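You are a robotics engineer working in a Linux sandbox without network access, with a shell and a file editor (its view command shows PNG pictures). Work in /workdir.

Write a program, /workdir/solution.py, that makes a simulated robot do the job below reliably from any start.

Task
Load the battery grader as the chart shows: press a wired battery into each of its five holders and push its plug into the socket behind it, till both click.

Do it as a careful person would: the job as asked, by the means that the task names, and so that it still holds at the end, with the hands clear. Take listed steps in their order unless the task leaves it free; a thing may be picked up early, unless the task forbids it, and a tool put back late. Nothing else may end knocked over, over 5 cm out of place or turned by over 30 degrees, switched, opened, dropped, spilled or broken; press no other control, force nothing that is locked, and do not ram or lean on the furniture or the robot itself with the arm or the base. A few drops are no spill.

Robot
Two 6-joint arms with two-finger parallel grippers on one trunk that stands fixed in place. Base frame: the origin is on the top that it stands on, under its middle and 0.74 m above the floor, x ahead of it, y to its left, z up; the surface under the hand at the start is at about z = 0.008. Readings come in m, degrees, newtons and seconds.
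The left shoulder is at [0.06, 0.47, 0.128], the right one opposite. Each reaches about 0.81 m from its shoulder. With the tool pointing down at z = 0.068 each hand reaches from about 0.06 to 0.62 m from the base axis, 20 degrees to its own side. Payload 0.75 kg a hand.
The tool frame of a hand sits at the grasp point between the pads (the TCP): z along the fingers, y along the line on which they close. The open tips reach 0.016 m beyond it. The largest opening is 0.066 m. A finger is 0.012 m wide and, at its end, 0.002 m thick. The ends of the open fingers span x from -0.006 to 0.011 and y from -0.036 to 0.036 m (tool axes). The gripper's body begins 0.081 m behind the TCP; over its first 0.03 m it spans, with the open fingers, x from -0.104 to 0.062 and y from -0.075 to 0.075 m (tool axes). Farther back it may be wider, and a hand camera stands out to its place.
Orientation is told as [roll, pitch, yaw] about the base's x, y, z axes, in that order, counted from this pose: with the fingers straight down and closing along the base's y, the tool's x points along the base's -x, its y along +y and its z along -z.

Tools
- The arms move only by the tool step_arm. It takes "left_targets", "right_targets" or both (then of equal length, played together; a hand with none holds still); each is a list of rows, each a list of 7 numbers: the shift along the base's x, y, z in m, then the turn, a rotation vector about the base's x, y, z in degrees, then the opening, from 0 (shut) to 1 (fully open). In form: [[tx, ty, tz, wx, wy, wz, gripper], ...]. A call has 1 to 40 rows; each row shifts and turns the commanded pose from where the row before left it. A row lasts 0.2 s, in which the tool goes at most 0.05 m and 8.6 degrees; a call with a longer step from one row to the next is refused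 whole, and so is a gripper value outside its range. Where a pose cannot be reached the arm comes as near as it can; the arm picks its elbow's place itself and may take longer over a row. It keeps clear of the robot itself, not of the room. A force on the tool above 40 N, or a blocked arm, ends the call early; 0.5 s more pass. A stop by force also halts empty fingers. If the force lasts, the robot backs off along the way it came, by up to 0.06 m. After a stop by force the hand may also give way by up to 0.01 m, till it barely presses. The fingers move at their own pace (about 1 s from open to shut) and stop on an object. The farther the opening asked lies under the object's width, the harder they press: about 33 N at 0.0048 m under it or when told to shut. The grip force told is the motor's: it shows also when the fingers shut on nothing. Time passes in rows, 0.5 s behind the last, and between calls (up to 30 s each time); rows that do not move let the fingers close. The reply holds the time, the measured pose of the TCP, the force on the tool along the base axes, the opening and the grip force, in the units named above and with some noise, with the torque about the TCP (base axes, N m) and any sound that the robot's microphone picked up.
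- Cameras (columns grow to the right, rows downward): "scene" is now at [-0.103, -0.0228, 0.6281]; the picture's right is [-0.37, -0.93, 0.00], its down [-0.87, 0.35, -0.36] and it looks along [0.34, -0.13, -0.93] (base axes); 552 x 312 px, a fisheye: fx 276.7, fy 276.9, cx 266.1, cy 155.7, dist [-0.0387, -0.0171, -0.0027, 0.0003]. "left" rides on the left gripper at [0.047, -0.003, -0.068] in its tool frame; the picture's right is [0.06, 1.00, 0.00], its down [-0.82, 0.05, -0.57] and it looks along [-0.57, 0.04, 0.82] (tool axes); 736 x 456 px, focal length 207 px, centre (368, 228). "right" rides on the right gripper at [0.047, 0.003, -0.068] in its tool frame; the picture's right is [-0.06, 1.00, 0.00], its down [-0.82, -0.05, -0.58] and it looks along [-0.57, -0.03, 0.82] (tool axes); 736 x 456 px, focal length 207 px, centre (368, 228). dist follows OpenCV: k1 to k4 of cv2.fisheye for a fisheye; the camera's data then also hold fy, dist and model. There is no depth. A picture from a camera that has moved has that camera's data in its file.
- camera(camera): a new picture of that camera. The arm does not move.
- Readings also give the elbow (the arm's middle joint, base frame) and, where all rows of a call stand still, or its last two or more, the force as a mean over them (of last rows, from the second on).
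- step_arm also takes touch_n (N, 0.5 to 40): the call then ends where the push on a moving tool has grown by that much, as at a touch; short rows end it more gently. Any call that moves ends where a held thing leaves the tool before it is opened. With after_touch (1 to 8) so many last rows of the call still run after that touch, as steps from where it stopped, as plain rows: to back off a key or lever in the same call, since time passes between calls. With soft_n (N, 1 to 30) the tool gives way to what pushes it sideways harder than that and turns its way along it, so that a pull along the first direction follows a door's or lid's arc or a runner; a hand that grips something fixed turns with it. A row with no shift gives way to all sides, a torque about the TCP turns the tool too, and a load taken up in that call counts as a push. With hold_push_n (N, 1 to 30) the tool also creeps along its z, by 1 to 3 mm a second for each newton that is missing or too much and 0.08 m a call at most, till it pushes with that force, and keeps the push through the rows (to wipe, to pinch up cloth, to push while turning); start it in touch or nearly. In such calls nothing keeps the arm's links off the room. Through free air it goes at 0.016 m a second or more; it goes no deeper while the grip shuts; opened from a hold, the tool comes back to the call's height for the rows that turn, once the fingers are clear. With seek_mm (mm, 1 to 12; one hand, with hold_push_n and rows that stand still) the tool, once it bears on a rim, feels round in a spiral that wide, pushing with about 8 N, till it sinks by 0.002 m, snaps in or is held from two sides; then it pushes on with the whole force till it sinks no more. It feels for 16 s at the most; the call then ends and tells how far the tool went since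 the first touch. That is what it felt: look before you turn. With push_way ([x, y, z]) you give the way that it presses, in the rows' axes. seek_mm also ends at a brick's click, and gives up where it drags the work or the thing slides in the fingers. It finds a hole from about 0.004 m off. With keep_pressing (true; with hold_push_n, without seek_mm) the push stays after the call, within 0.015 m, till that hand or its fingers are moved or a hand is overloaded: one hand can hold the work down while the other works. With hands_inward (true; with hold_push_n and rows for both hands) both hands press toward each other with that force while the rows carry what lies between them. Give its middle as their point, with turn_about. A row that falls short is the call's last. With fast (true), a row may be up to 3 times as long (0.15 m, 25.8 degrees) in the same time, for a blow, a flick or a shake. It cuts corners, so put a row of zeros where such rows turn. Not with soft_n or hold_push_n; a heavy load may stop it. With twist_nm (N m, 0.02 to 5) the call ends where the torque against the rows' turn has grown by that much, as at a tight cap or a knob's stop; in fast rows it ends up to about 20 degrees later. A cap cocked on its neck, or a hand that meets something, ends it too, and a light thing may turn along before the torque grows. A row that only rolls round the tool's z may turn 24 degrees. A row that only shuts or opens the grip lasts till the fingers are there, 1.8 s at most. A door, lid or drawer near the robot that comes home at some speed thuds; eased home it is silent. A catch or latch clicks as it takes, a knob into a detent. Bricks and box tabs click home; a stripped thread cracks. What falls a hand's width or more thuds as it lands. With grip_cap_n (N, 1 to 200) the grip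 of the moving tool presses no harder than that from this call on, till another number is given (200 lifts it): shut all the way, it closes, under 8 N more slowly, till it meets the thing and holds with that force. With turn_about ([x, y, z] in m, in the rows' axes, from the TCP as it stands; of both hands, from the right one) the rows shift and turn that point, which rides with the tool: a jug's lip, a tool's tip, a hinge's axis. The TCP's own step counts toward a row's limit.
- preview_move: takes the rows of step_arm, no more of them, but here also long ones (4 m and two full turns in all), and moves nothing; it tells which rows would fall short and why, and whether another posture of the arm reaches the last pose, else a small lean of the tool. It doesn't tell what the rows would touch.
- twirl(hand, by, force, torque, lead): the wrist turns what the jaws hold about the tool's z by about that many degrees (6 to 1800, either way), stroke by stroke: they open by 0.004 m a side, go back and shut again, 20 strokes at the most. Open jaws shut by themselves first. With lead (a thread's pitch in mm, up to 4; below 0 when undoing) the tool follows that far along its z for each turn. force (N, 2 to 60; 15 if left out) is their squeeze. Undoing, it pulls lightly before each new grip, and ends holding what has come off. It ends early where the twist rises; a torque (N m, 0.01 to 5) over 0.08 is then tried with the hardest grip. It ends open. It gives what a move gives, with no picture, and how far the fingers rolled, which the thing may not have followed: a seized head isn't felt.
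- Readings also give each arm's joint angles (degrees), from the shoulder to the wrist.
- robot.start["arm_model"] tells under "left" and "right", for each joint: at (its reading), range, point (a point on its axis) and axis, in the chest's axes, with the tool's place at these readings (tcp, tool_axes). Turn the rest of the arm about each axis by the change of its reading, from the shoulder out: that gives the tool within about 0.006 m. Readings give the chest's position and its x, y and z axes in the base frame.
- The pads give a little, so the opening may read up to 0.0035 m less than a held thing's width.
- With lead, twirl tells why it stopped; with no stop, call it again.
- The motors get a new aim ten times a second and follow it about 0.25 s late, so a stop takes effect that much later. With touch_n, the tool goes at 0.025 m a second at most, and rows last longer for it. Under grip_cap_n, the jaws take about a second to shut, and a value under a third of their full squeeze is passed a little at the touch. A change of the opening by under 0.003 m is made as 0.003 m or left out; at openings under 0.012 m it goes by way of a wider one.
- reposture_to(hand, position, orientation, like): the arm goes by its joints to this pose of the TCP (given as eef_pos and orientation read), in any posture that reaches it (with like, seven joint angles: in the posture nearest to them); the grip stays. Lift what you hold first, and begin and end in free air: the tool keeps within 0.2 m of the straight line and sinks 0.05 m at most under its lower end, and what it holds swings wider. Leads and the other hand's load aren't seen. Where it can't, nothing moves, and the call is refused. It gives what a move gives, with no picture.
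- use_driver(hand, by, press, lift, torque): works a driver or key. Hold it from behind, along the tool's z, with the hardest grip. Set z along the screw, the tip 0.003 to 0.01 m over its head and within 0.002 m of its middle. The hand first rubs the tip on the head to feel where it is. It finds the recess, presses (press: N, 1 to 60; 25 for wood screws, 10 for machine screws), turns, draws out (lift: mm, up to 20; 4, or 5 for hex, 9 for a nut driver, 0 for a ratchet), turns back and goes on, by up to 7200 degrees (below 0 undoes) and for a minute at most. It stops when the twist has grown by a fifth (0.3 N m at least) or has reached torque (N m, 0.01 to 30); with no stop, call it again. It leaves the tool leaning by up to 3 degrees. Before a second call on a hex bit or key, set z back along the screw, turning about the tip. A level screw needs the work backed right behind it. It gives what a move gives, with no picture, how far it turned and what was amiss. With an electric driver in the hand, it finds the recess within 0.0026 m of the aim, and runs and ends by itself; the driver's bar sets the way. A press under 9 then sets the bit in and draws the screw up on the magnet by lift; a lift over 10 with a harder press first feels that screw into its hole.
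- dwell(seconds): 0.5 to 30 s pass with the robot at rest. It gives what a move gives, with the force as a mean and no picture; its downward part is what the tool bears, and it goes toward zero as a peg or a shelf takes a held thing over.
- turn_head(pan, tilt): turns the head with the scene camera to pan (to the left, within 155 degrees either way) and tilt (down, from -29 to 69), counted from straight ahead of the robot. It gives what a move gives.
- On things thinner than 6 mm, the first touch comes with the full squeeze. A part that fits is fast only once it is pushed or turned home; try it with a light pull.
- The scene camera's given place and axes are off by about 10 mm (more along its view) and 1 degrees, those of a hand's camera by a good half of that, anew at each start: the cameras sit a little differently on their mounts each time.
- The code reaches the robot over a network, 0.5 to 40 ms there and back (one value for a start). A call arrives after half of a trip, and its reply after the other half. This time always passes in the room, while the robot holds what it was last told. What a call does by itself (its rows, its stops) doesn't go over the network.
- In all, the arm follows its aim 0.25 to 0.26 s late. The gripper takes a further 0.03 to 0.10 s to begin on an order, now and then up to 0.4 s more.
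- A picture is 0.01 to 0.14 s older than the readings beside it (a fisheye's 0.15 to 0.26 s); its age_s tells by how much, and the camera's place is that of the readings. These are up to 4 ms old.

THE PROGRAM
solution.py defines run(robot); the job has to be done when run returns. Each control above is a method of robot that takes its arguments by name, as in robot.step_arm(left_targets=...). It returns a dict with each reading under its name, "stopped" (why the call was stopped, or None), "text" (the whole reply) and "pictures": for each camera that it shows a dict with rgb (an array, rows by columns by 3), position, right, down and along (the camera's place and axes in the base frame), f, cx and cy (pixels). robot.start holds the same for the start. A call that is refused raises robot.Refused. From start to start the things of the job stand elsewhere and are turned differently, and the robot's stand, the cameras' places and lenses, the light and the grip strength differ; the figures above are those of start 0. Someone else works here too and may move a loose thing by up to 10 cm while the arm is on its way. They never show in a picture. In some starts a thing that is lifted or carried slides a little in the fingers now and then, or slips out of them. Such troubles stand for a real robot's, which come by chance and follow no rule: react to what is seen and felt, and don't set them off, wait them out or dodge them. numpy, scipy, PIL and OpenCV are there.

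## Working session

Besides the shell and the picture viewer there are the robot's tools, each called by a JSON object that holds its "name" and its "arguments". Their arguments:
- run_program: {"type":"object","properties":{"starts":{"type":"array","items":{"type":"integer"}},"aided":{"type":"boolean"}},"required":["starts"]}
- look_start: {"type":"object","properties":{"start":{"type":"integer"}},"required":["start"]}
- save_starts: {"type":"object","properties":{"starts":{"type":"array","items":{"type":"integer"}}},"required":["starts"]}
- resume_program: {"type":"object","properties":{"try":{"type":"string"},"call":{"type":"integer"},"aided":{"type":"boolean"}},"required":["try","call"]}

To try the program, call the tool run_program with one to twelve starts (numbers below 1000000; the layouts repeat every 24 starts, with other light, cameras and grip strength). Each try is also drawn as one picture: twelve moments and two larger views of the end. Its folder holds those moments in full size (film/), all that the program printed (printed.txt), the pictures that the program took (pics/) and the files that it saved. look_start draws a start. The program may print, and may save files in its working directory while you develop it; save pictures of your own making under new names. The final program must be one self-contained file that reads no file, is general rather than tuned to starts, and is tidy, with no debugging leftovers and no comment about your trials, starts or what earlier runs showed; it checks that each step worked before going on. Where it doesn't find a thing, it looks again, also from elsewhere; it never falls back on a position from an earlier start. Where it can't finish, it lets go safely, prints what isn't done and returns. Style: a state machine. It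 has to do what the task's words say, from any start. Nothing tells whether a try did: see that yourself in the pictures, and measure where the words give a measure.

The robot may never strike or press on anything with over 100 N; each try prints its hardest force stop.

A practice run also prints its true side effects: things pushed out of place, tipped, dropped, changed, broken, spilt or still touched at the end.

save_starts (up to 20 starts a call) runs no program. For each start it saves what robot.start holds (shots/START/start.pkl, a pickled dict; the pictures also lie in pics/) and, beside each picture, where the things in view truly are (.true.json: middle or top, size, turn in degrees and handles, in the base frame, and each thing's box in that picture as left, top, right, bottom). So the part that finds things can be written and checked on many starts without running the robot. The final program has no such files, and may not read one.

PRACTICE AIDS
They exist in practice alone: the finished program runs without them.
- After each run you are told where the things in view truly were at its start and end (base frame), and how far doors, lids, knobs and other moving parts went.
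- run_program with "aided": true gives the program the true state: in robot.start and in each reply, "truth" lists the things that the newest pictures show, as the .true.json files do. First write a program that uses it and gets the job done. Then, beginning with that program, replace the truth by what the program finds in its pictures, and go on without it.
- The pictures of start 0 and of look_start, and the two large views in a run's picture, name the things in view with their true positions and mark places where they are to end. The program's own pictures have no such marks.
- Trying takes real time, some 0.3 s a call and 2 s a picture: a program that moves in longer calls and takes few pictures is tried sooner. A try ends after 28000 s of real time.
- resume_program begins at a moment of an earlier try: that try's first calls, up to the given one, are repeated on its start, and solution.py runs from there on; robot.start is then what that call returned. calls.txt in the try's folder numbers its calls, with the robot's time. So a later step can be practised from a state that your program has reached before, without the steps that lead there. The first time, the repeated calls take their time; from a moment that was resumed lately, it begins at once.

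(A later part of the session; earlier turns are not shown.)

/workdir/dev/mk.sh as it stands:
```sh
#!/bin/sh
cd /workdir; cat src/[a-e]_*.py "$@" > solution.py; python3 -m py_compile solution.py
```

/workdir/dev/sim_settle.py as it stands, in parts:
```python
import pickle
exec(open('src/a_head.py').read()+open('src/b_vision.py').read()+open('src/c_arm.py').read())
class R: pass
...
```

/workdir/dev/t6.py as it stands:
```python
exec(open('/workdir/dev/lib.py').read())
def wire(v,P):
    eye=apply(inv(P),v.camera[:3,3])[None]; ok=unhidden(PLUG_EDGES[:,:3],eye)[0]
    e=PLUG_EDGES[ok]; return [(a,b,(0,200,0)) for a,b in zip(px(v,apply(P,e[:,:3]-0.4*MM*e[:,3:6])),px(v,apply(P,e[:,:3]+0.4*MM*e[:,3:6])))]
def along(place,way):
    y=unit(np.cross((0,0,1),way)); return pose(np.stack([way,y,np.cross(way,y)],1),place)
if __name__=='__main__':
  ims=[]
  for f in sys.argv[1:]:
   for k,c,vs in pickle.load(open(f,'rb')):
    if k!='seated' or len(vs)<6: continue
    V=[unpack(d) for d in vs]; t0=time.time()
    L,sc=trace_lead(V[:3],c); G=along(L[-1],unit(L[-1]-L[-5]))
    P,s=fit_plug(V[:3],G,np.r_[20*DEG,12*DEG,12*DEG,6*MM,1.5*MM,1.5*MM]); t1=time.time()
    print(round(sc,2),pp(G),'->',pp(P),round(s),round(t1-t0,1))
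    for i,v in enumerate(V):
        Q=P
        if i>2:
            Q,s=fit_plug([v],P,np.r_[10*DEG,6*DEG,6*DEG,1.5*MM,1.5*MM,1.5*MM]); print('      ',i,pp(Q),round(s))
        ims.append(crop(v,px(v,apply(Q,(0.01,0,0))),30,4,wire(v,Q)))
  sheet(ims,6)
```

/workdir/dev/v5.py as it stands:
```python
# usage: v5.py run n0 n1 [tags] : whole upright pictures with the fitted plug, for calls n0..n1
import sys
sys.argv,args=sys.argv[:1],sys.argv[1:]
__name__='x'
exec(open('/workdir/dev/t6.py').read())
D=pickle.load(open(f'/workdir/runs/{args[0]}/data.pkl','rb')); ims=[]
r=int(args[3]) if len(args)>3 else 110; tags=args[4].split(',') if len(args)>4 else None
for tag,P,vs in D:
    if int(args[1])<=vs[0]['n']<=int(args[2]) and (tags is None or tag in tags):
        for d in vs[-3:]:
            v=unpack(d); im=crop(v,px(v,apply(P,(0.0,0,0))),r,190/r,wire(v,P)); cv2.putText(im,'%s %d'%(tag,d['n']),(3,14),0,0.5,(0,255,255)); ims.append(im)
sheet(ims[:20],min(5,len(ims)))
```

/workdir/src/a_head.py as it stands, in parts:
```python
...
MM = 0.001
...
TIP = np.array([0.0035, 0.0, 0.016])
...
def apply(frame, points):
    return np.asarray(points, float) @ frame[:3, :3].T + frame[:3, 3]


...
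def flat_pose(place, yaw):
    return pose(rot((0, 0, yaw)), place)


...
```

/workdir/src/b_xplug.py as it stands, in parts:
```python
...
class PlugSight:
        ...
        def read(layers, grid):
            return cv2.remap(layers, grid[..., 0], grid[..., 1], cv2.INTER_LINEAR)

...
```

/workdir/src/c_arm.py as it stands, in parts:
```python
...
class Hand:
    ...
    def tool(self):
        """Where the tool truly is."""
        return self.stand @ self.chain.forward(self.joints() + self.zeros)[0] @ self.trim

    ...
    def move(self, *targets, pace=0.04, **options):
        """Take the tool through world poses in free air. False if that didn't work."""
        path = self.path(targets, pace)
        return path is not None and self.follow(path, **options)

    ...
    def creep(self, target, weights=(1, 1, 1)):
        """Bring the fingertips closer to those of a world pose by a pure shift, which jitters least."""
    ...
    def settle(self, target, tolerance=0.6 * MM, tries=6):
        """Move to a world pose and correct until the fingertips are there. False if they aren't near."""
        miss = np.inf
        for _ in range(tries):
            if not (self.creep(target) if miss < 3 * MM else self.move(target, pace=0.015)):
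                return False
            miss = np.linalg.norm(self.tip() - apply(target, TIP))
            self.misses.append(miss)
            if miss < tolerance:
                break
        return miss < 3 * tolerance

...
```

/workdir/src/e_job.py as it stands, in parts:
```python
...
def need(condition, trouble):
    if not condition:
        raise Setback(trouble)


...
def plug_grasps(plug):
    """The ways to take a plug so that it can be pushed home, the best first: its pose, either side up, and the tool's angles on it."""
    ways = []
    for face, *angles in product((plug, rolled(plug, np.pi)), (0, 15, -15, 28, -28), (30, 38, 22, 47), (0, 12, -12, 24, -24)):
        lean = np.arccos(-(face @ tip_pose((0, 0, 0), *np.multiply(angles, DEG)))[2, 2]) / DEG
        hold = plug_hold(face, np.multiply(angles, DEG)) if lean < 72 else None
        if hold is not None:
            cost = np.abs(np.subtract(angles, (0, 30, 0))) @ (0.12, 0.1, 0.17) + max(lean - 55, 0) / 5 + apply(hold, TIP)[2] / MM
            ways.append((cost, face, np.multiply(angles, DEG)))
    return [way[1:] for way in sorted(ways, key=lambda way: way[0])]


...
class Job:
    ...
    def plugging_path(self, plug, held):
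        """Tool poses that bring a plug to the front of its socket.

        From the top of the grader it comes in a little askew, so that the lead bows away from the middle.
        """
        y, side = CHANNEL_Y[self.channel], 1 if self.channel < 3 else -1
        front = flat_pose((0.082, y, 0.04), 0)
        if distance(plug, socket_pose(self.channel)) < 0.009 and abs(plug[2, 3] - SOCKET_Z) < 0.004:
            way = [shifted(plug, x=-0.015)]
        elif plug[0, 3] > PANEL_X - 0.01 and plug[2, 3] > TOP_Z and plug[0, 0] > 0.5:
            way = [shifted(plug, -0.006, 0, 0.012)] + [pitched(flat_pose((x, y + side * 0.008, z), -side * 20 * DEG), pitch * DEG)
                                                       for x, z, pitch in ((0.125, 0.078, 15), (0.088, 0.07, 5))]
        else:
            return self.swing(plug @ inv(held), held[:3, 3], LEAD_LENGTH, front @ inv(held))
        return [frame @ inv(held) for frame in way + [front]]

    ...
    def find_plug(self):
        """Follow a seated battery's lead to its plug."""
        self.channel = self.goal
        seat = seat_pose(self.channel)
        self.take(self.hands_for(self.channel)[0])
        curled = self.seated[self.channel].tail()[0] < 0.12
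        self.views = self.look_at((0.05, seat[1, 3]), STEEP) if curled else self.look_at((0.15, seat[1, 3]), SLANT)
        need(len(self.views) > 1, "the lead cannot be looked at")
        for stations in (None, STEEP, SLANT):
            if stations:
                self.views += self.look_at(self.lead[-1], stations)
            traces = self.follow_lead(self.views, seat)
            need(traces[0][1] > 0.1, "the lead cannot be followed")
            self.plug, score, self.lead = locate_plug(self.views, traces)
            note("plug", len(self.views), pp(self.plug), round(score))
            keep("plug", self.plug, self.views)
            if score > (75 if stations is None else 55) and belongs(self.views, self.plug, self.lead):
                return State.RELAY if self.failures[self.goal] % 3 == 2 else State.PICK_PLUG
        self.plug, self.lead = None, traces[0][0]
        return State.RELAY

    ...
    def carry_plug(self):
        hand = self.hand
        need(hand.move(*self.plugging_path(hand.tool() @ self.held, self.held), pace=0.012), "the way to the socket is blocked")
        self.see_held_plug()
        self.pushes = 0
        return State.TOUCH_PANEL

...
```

```bash
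cd /workdir; cat > dev/lg.sh <<'EOF'
#!/bin/sh
# usage: lg.sh run [from] [to] : short log
awk -v a="${2:-0}" -v b="${3:-99999}" '/^[A-Z_]+ [0-9]+ /{p=($2>=a && $2<=b)} p' /workdir/runs/$1/log.txt | grep -v -E '^    [0-9-]*:\(|^PLAN' | cut -c1-170
EOF
chmod +x dev/lg.sh; dev/lg.sh 045_start14 385 640
```

```text
FIND_PLUG 385 left 0
    lead 3 0.5 0 [ 0.114 -0.034 -0.015]
    plug 3 [111.8  97.2  12.3] [-65.7  -2.1   3.3] 44
    lead 6 0.55 0 [ 0.11  -0.034 -0.011]
    plug 6 [108.2  99.9  17. ] [-55.5  17.    2.7] 104
PICK_PLUG 404 left 0
    pregrasp [109.1  99.9  15.6] [-57.5  13.2   0.6] 44 [28. 47.  0.] [ 7.  0. -3.]
    pregrasp [109.4  99.9  13.6] [-56.5   3.5  -4.6] 35 [28. 47.  0.] [ 7.   0.  -1.5]
    width 0.011
CARRY_PLUG 417 left 0
    held plug [-1.9  0.1 -2.7] [ 0.  -6.  -0.1] [13, 18, 9, 16, 11] at [-25.5   3.8  -2.4] [ 0.4 -6.   0.6]
TOUCH_PANEL 419 left 0
    held plug [-0.8  0.1  0.2] [ 0.   0.1 -0.1] [16, 15, 12, 11, 15] at [-4.8 -1.5  5.6] [-0.4  0.  -0.2]
    touch [-2.1857 -0.0458  0.5224]
PUSH_PLUG 436 left 0
   [455] ['heard: snap']
FIND_PLUG 458 left 0
    lead 3 0.22 0 [ 0.112  0.046 -0.013]
    plug 3 [108.3 109.7  12.8] [64.5  0.5 -8.3] 69
    lead 6 0.29 0 [ 0.112  0.046 -0.013]
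    plug 6 [107.8 109.7  13.7] [62.5  4.7 -8.1] 92
PICK_PLUG 479 right 1
    pregrasp [107.6 109.8  13.3] [62.4  4.4 -7.1] 33 [-28.  30.   0.] [ 7.   0.  -1.5]
    pregrasp [108.2 109.4  12.9] [62.1  3.4 -1.2] 35 [-28.  30.   0.] [ 7.   0.  -1.5]
    width 0.0106
CARRY_PLUG 494 right 1
    held plug [ 0.1 -0.6  0. ] [0.3 0.1 0.1] [4, 2, 3, 1, 5] at [-13.3  -7.3   4.3] [-1.3 -1.   0.7]
CARRY_PLUG: the plug is not seen between the fingers
    right tip [97.9 59.2 39.5] rot [  0.1 -31.5  -1.8] F [0.9 0.9 1.3] w 0.0106 g 33.1 n 496
FIND_PLUG 501 right 1
    lead 3 0.41 0 [0.075 0.011 0.08 ]
    plug 3 [ 77.2  78.5 112.1] [-156.1  -33.1  -15.7] 32
    lead 6 0.41 0 [0.083 0.009 0.073]
    plug 6 [ 81.3  71.  103.8] [115.9 -36.7 109.8] -19
    lead 9 0.33 0 [0.128 0.005 0.043]
    plug 9 [125.8  71.8  64.3] [17.3 -4.5 -2.5] 129
PICK_PLUG 530 right 1
    pregrasp [126.5  72.3  63.4] [17.8 -8.3 -4.1] 34 [ 0. 30.  0.] [ 9.  0. -3.]
    pregrasp [126.   72.2  64.6] [15.  -3.8 -8.5] 39 [ 0. 30.  0.] [ 9.   0.  -1.5]
    width 0.0106
CARRY_PLUG 544 right 1
    held plug [2.4 0.4 1.8] [-0.2  0.8  0. ] [3, 5, 11, 5, 6] at [-8.2 -2.8 24.6] [-1.  -1.6  1.2]
CARRY_PLUG: the plug is not seen between the fingers
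    right tip [112.6  62.7  55.9] rot [  1.  -32.9  -1.1] F [-2.1 -2.8 12.7] w 0.011 g 32.9 n 546
FIND_PLUG 551 right 1
    lead 3 0.55 0 [0.148 0.001 0.059]
    plug 3 [ 152.  -130.2   72.5] [  5.4 -51.7  -3. ] 71
    lead 6 0.62 0 [0.147 0.002 0.056]
    plug 6 [ 149.8 -129.5   76.2] [ -0.1 -30.8   3.6] 132
PICK_PLUG 569 right 4
    pregrasp [ 149.3 -129.3   76.4] [  2.4 -24.1   3.6] 53 [ 0. 22.  0.] [ 9.   0.  -4.5]
    pregrasp [ 149.4 -129.7   75.9] [  1.3 -24.7   0.1] 51 [ 0. 22.  0.] [ 9.   0.  -4.5]
    width 0.0106
CARRY_PLUG 580 right 4
    held plug [ 0.5 -0.2  0.3] [0.1 0.3 0.1] [22, 22, 22, 22, 23] at [-25.8  -2.    6.9] [-0.5  0.2 -0.2]
TOUCH_PANEL 582 right 4
    held plug [-0.8  0.   0.6] [0.  5.9 0. ] [20, 24, 20, 24, 20] at [-6.9  0.8  5.7] [0.6 6.4 0.3]
    touch [-0.2487  0.0008  0.146 ]
PUSH_PLUG 598 right 4
   [617] ['heard: snap']
FIND_PLUG 620 right 4
    lead 3 0.57 0 [ 0.154 -0.006  0.055]
    plug 3 [151.2 -71.3  77.9] [ -2.1 -24.5  -1. ] 66
    lead 6 0.63 0 [ 0.149 -0.004  0.056]
    plug 6 [150.7 -71.1  77.1] [ -2.8 -26.8  -1.1] 135
PICK_PLUG 639 right 3
    pregrasp [150.6 -70.6  77.5] [  0.9 -28.3  -0. ] 54 [ 0. 30.  0.] [ 9.   0.  -4.5]
    pregrasp [150.  -71.5  77.6] [ -2.  -29.3  -4.7] 43 [ 0. 30.  0.] [ 9.   0.  -4.5]
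    width 0.0106
```

```bash
cd /workdir; python3 dev/v5.py 045_start14 415 600 50 held
```

```text
(no output)
```

View /tmp/m.png

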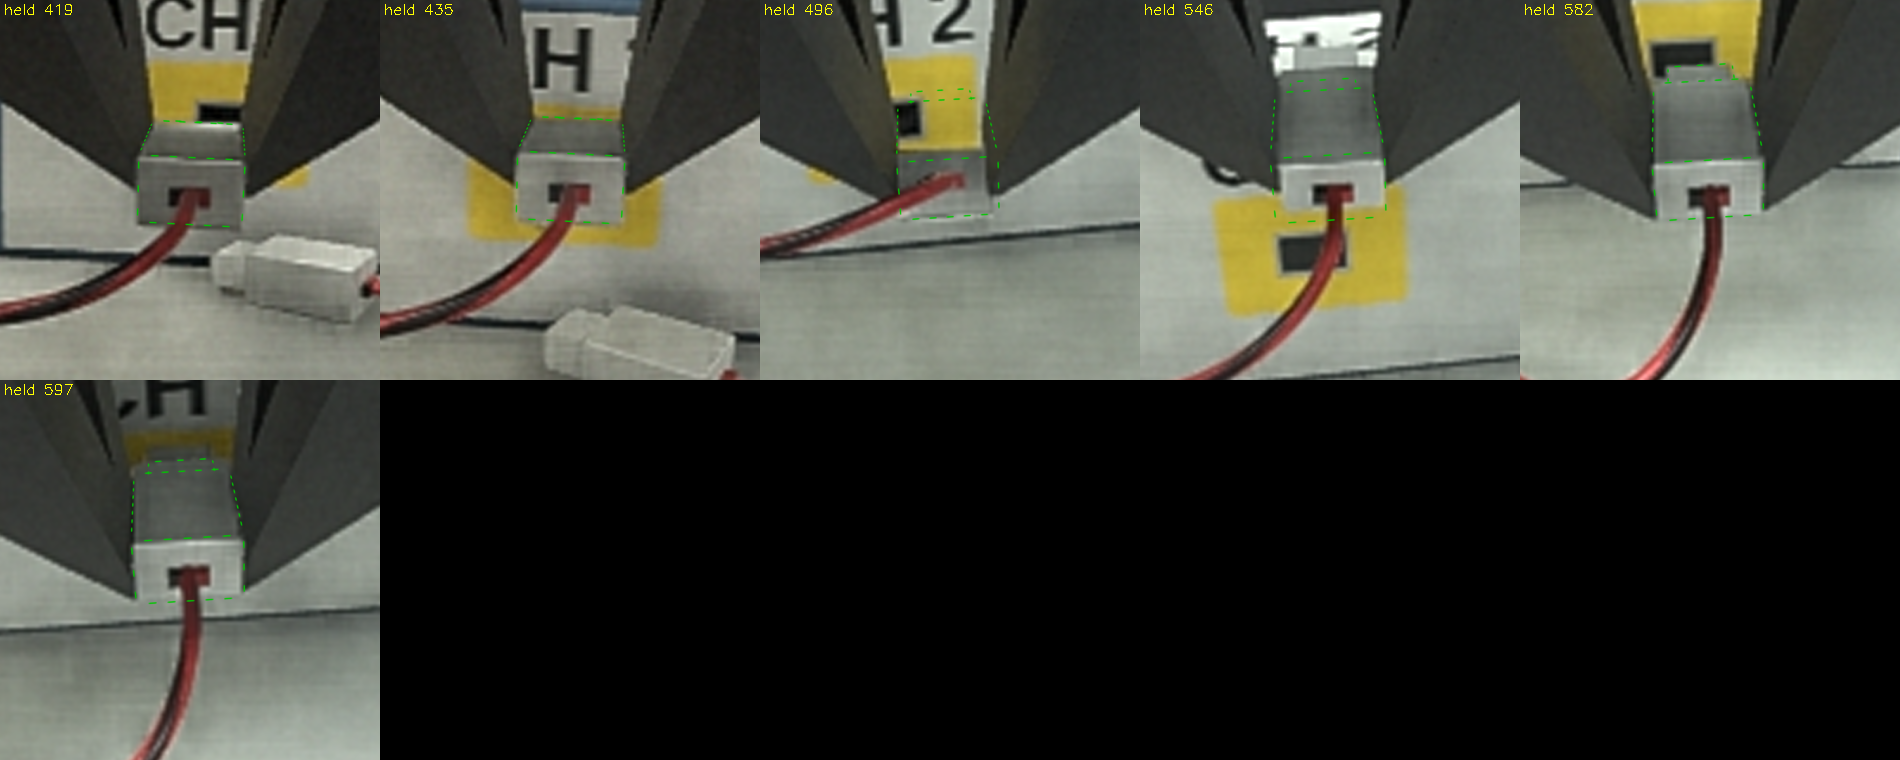

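```bash
cd /workdir; python3 - <<'EOF'
p='src/e_job.py'; s=open(p).read()
s=s.replace("front = flat_pose((0.082, y, 0.04), 0)","front = flat_pose((0.078, y, 0.04), 0)").replace("((0.125, 0.078, 15), (0.088, 0.07, 5))","((0.125, 0.078, 15), (0.082, 0.07, 5))")
s=s.replace('''        need(hand.move(*self.plugging_path(hand.tool() @ self.held, self.held), pace=0.012), "the way to the socket is blocked")
''','''        *over, front = self.plugging_path(hand.tool() @ self.held, self.held)
        need(hand.move(*over, pace=0.012) and hand.settle(over[-1], 4 * MM, 3) and hand.move(front, pace=0.012),
             "the way to the socket is blocked")
''')
s=s.replace("cost = np.abs(np.subtract(angles, (0, 30, 0))) @ (0.12, 0.1, 0.17) + max(lean - 55, 0) / 5 + apply(hold, TIP)[2] / MM",
"cost = np.abs(np.subtract(angles, (0, 30, 0))) @ (0.12, 0.2, 0.17) + max(lean - 55, 0) / 5 + apply(hold, TIP)[2] / MM")
s=s.replace("(30, 38, 22, 47)","(30, 38, 22, 45)").replace("if score > (75 if stations is None else 55)","if score > (65 if stations is None else 50)")
open(p,'w').write(s)
p='src/c_arm.py'; s=open(p).read()
s=s.replace('''        miss = np.inf
        for _ in range(tries):
            if not (self.creep(target) if miss < 3 * MM else self.move(target, pace=0.015)):
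''','''        miss = np.inf
        for _ in range(tries):
            if not (self.creep(target) if miss < 3 * MM else self.move(target, pace=0.015)):
''')
open(p,'w').write(s)
EOF
dev/mk.sh dev/x_dev.py dev/drv.py
```

```text
(no output)
```

{"name": "run_program", "arguments": {"starts": [12,13,21,22]}}

```text
start 12: the program ran to its end; ended at 899 s after 856 calls; force stops 0; side effects: none; picture: runs/046_start12/film.png
truly, at the start (base frame, m): red battery lead middle [0.242, 0.383, 0.003]; wired battery middle [0.15, 0.343, 0.009], turned -70.0 degrees; white lead plug middle [0.319, 0.404, 0.004], turned -70.0 degrees; red battery lead middle [0.366, 0.315, 0.003]; wired battery middle [0.267, 0.325, 0.009], turned -90.0 degrees; white lead plug middle [0.446, 0.324, 0.004], turned -90.0 degrees; red battery lead middle [0.417, 0.21, 0.003]; wired battery middle [0.318, 0.196, 0.009], turned -86.0 degrees; white lead plug middle [0.497, 0.207, 0.004], turned -86.0 degrees; red battery lead middle [0.286, -0.234, 0.004]; wired battery middle [0.274, -0.222, 0.01], turned 45.0 degrees; white lead plug middle [0.356, -0.257, 0.004], turned -63.0 degrees; red battery lead middle [0.294, -0.392, 0.003]; wired battery middle [0.205, -0.438, 0.009], turned -68.0 degrees; white lead plug middle [0.371, -0.371, 0.004], turned -68.0 degrees; loading chart middle [0.66, -0.034, 0.133], turned -90.0 degrees
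truly, at the end (base frame, m): red battery lead middle [0.402, 0.117, 0.021]; wired battery middle [0.331, 0.102, 0.022], turned -90.0 degrees; white lead plug middle [0.45, 0.102, 0.034], turned -89.0 degrees; red battery lead middle [0.405, 0.021, 0.022]; wired battery middle [0.33, 0.036, 0.021], turned -90.0 degrees; white lead plug middle [0.449, 0.036, 0.034], turned -90.0 degrees; red battery lead middle [0.401, -0.013, 0.021]; wired battery middle [0.329, -0.03, 0.021], turned -90.0 degrees; red battery lead middle [0.395, -0.172, 0.031]; wired battery middle [0.331, -0.162, 0.021], turned 90.0 degrees; red battery lead middle [0.405, -0.082, 0.022]; wired battery middle [0.33, -0.096, 0.021], turned -90.0 degrees
SETBACK 555 0 CARRY_PLUG: the plug is not seen between the fingers
seated [0, 1, 2, 3, 4] plugged {0, 1, 2, 3, 4}

start 13: the program ran to its end; ended at 1278 s after 1170 calls; force stops 3, the hardest at 41 N; side effects: none; picture: runs/046_start13/film.png
truly, at the start (base frame, m): red battery lead middle [0.325, 0.328, 0.003]; wired battery middle [0.227, 0.312, 0.009], turned -85.0 degrees; white lead plug middle [0.405, 0.328, 0.004], turned -85.0 degrees; red battery lead middle [0.262, 0.194, 0.004]; wired battery middle [0.258, 0.171, 0.009], turned 101.0 degrees; white lead plug middle [0.3, 0.233, 0.005], turned -83.0 degrees; red battery lead middle [0.246, 0.161, 0.021]; wired battery middle [0.185, 0.209, 0.009], turned -148.0 degrees; white lead plug middle [0.308, 0.154, 0.005], turned -113.0 degrees; red battery lead middle [0.251, -0.311, 0.003]; wired battery middle [0.153, -0.287, 0.009], turned -99.0 degrees; white lead plug middle [0.331, -0.314, 0.004], turned -99.0 degrees; red battery lead middle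 [0.302, -0.426, 0.003]; wired battery middle [0.213, -0.472, 0.009], turned -67.0 degrees; white lead plug middle [0.379, -0.403, 0.004], turned -67.0 degrees; loading chart middle [0.604, -0.106, 0.133], turned -90.0 degrees
truly, at the end (base frame, m): red battery lead middle [0.349, -0.032, 0.033]; wired battery middle [0.28, -0.014, 0.021], turned 90.0 degrees; white lead plug middle [0.398, -0.015, 0.034], turned 95.0 degrees; red battery lead middle [0.346, 0.033, 0.022]; wired battery middle [0.28, 0.052, 0.021], turned -90.0 degrees; white lead plug middle [0.4, 0.052, 0.034], turned -90.0 degrees; red battery lead middle [0.351, -0.067, 0.035]; wired battery middle [0.28, -0.08, 0.021], turned -90.0 degrees; white lead plug middle [0.4, -0.08, 0.034], turned -90.0 degrees; red battery lead middle [0.351, -0.164, 0.022]; wired battery middle [0.279, -0.146, 0.022], turned -90.0 degrees; white lead plug middle [0.4, -0.146, 0.034], turned -90.0 degrees; red battery lead middle [0.355, -0.197, 0.022]; wired battery middle [0.281, -0.212, 0.021], turned -90.0 degrees
SETBACK 212 2 PRESS_CELL: the battery did not click into its holder
SETBACK 876 2 PUSH_PLUG: the plug did not click into its socket
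SETBACK 1032 4 TOUCH_PANEL: the plug does not touch the panel where it should
seated [0, 1, 2, 3, 4] plugged {0, 1, 2, 3, 4}

start 21: the program ran to its end; ended at 1263 s after 1145 calls; force stops 0; side effects: none; picture: runs/046_start21/film.png
truly, at the start (base frame, m): wired battery middle [-0.055, 0.268, 0.009], turned -74.0 degrees; wired battery middle [0.02, 0.347, 0.009], turned -107.0 degrees; white lead plug middle [0.192, 0.296, 0.004], turned -107.0 degrees; wired battery middle [-0.016, 0.163, 0.009], turned -72.0 degrees; red battery lead middle [0.068, -0.219, 0.003]; wired battery middle [-0.02, -0.171, 0.009], turned -114.0 degrees; white lead plug middle [0.145, -0.243, 0.004], turned -114.0 degrees; red battery lead middle [0.126, -0.265, 0.003]; wired battery middle [0.027, -0.26, 0.009], turned -88.0 degrees; white lead plug middle [0.206, -0.255, 0.004], turned -88.0 degrees; loading chart middle [0.453, -0.012, 0.133], turned -90.0 degrees
truly, at the end (base frame, m): red battery lead middle [0.223, 0.103, 0.035]; wired battery middle [0.13, 0.102, 0.021], turned -90.0 degrees; white lead plug middle [0.278, 0.124, 0.083], turned -174.0 degrees; red battery lead middle [0.202, 0.041, 0.049]; wired battery middle [0.131, 0.036, 0.025], turned 75.0 degrees; white lead plug middle [0.25, 0.036, 0.034], turned -90.0 degrees; red battery lead middle [0.202, -0.013, 0.022]; wired battery middle [0.131, -0.03, 0.021], turned -90.0 degrees; white lead plug middle [0.25, -0.03, 0.034], turned -90.0 degrees; red battery lead middle [0.201, -0.114, 0.023]; wired battery middle [0.131, -0.096, 0.021], turned -90.0 degrees; white lead plug middle [0.25, -0.096, 0.034], turned -90.0 degrees; red battery lead middle [0.203, -0.178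, 0.021]; wired battery middle [0.131, -0.162, 0.021], turned -90.0 degrees; white lead plug middle [0.25, -0.162, 0.034], turned -90.0 degrees; lanyard box middle [0.5, 0.71, 0.038], turned -92.0 degrees
SETBACK 254 1 FETCH: the battery is caught
SETBACK 374 0 RELAY: there is no room for the fingers at the lead
SETBACK 386 0 RELAY: there is no room for the fingers at the lead
SETBACK 418 1 CARRY_PLUG: the plug is not seen between the fingers
SETBACK 581 1 PUSH_PLUG: the plug did not click into its socket
SETBACK 813 0 RELAY: there is no room for the fingers at the lead
SETBACK 825 0 RELAY: there is no room for the fingers at the lead
SETBACK 935 1 PUSH_PLUG: the plug is not seen between the fingers
SETBACK 949 0 RELAY: there is no room for the fingers at the lead
SETBACK 961 0 RELAY: there is no room for the fingers at the lead
SETBACK 996 1 CARRY_PLUG: the plug is not seen between the fingers
SETBACK 1128 0 RELAY: there is no room for the fingers at the lead
SETBACK 1140 0 RELAY: there is no room for the fingers at the lead
seated [0, 1, 2, 3, 4] plugged {1, 2, 3, 4}

start 22: the program ran to its end; ended at 859 s after 813 calls; force stops 3, the hardest at 40 N; side effects: none; picture: runs/046_start22/film.png
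truly, at the start (base frame, m): red battery lead middle [0.292, 0.378, 0.003]; wired battery middle [0.193, 0.387, 0.009], turned -99.0 degrees; white lead plug middle [0.37, 0.358, 0.004], turned -99.0 degrees; red battery lead middle [0.391, 0.299, 0.003]; wired battery middle [0.293, 0.279, 0.009], turned -73.0 degrees; white lead plug middle [0.464, 0.332, 0.004], turned -73.0 degrees; red battery lead middle [0.254, 0.195, 0.003]; wired battery middle [0.16, 0.161, 0.009], turned -75.0 degrees; white lead plug middle [0.333, 0.207, 0.004], turned -75.0 degrees; red battery lead middle [0.294, -0.311, 0.003]; wired battery middle [0.194, -0.315, 0.009], turned -83.0 degrees; white lead plug middle [0.372, -0.292, 0.004], turned -83.0 degrees; red battery lead middle [0.354, -0.291, 0.007]; wired battery middle [0.28, -0.306, 0.011], turned -48.0 degrees; white lead plug middle [0.41, -0.309, 0.004], turned -60.0 degrees; loading chart middle [0.658, -0.048, 0.133], turned -91.0 degrees
truly, at the end (base frame, m): red battery lead middle [0.402, 0.118, 0.021]; wired battery middle [0.329, 0.102, 0.021], turned -90.0 degrees; white lead plug middle [0.45, 0.102, 0.034], turned -89.0 degrees; red battery lead middle [0.404, 0.021, 0.022]; wired battery middle [0.328, 0.036, 0.021], turned -90.0 degrees; white lead plug middle [0.45, 0.036, 0.034], turned -90.0 degrees; red battery lead middle [0.401, -0.013, 0.023]; wired battery middle [0.329, -0.03, 0.021], turned -90.0 degrees; white lead plug middle [0.45, -0.03, 0.034], turned -90.0 degrees; red battery lead middle [0.401, -0.114, 0.021]; wired battery middle [0.33, -0.096, 0.021], turned -90.0 degrees; white lead plug middle [0.45, -0.096, 0.034], turned -90.0 degrees; red battery lead middle [0.409, -0.159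, 0.023]; wired battery middle [0.33, -0.162, 0.021], turned -90.0 degrees; white lead plug middle [0.45, -0.162, 0.034], turned -91.0 degrees
SETBACK 520 0 PUSH_PLUG: the plug did not click into its socket
seated [0, 1, 2, 3, 4] plugged {0, 1, 2, 3, 4}
```

```bash
cd /workdir; grep -E '^(FIND_PLUG|RELAY|FETCH) ' runs/046_start13/log.txt | tr '\n' ';'; echo; awk '/^FIND_PLUG/{p=1} p' runs/046_start13/log.txt | grep -v ^PLAN | cut -c1-330 | awk 'NR<=42'
```

```text
FETCH 237 left 4;FETCH 272 left 4;FETCH 344 left 2;FETCH 452 left 0;FETCH 485 left 0;FIND_PLUG 554 left 0;FIND_PLUG 621 left 0;RELAY 641 right 1;FIND_PLUG 656 left 1;FIND_PLUG 721 right 1;FIND_PLUG 881 right 2;FIND_PLUG 954 right 2;FIND_PLUG 1037 right 4;FIND_PLUG 1105 right 4;
FIND_PLUG 554 left 0
    lead 3 0.57 0 [ 0.116 -0.099 -0.015]
    plug 3 [109.7  37.8  21.4] [-68.8  25.2  20.2] 100
PICK_PLUG 564 left 0
    pregrasp [110.   39.1  21.2] [-72.2  23.1  18.8] 16 [ 0. 38. 24.] [7. 0. 0.]
    pregrasp [110.   39.2  21. ] [-66.8  22.2  19.8] 23 [ 0. 38. 24.] [7. 0. 0.]
    width 0.0126
CARRY_PLUG 576 left 0
    held plug [0.3 0.2 0.9] [-0.2  4.2  0.1] [16, 9, 17, 17, 17] at [-28.7   0.1  10.8] [-0.2  3.5 -0.4]
TOUCH_PANEL 580 left 0
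    held plug [ 0.2  0.  -0.1] [-0.1 -0.2  0.1] [16, 17, 17, 17, 16] at [-7.8 -1.6  4.3] [-0.3 -0.1  0.1]
    touch [ 0.841   0.0139 -0.2767]
    0:(-6.0 -0.6 0.5|3) 0:(-6.1 -1.3 -0.5|2) 0:(-6.1 -1.3 -0.5|1) 0:(-6.1 -1.3 -0.5|3) 1:(-6.1 -1.8 -0.8|3) 2:(-6.1 -1.8 -0.8|4) 3:(-6.1 -1.7 -0.9|4)
PUSH_PLUG 598 left 0
   [618] ['heard: snap', 'stopped in row 2 (left hand): the arm was blocked; the commanded pose is now the measured one']
    0:(-7.7 -0.7 -0.3|2) 0:(-7.7 -0.7 -0.3|3) 1:(-6.7 -0.6 -0.4|4) 3:(-6.3 -0.6 -0.3|4) 6:(-5.4 -0.7 -0.2|5) 10:(-5.3 -0.7 -0.2|14) 13:(-5.3 -0.7 -0.2|15) 16:(-5.2 -0.7 -0.1|18) 19:(-5.2 -0.6 -0.1|22) 22:(-5.2 -0.6 -0.1|23)
FIND_PLUG 621 left 0
    lead 3 0.62 0 [ 0.122  0.085 -0.011]
    plug 3 [113.4 144.7  26.7] [69.  -1.5 33. ] 99
    lead 6 0.6 0 [ 0.12   0.076 -0.013]
    plug 6 [113.3 147.1  25.3] [68.5 -0.4 32.7] 78
PICK_PLUG 641 right 1
RELAY 641 right 1
    pinch 0.097 [102.7 101.7  36.2] [90.9 13.1  0. ] [ 91. -13.   0.]
FIND_PLUG 656 left 1
    lead 3 0.62 0 [0.162 0.008 0.039]
    plug 3 [155.4  72.   66.6] [ -9.2 -24.4   6.2] 92
PICK_PLUG 667 right 1
    pregrasp [153.8  72.1  66.5] [ -6.8 -19.    5.9] 40 [ 0. 30.  0.] [ 9.   0.  -4.5]
    pregrasp [153.   72.   66.6] [ -8.5 -16.5  10.4] 31 [ 0. 30.  0.] [ 9.   0.  -4.5]
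    width 0.0109
CARRY_PLUG 680 right 1
    held plug [ 1.5 -0.1 -0.1] [-0.   3.9  0.2] [23, 12, 24, 24, 23] at [-25.5   2.1   7.2] [-0.   3.9  0.1]
TOUCH_PANEL 684 right 1
    held plug [ 1.1 -0.  -0.6] [-0.  -0.1  0.3] [23, 22, 24, 23, 22] at [-5.8  1.8  4.6] [ 0.3 -0.   0.2]
    touch [-1.2289  0.0273  0.5507]
    0:(-6.5 -0.3 0.3|2) 0:(-5.2 -0.6 0.7|1) 0:(-4.6 0.7 0.4|2) 0:(-4.6 0.7 0.4|3) 1:(-4.5 1.3 0.1|4) 2:(-4.6 2.1 0.1|5) 3:(-4.6 2.1 0.1|5)
PUSH_PLUG 700 right 1
   [718] ['heard: snap']
    0:(-7.7 0.0 -0.4|3) 0:(-7.7 0.0 -0.4|3) 1:(-7.4 0.2 -0.4|4) 3:(-7.0 0.3 -0.4|5) 6:(-6.0 0.4 -0.4|7) 10:(-5.5 0.3 -0.5|14) 13:(-5.5 0.3 -0.5|15) 16:(-4.5 -0.2 -0.5|16) 19:(-1.3 -0.1 -0.5|18)
FIND_PLUG 721 right 1
    lead 3 0.55 0 [ 0.101  0.093 -0.015]
```

View /workdir/runs/046_start13/film.png

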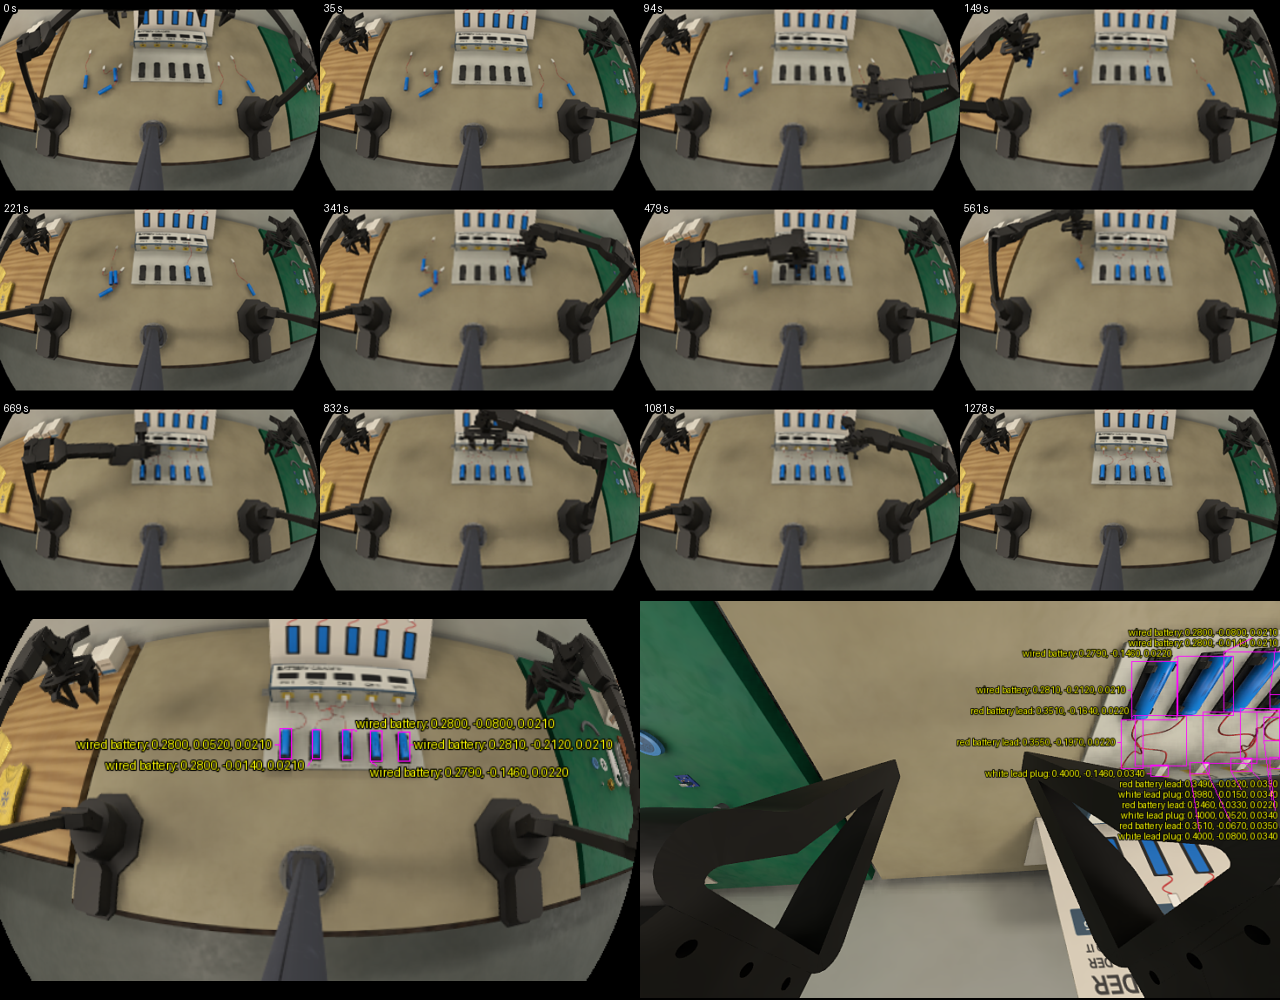

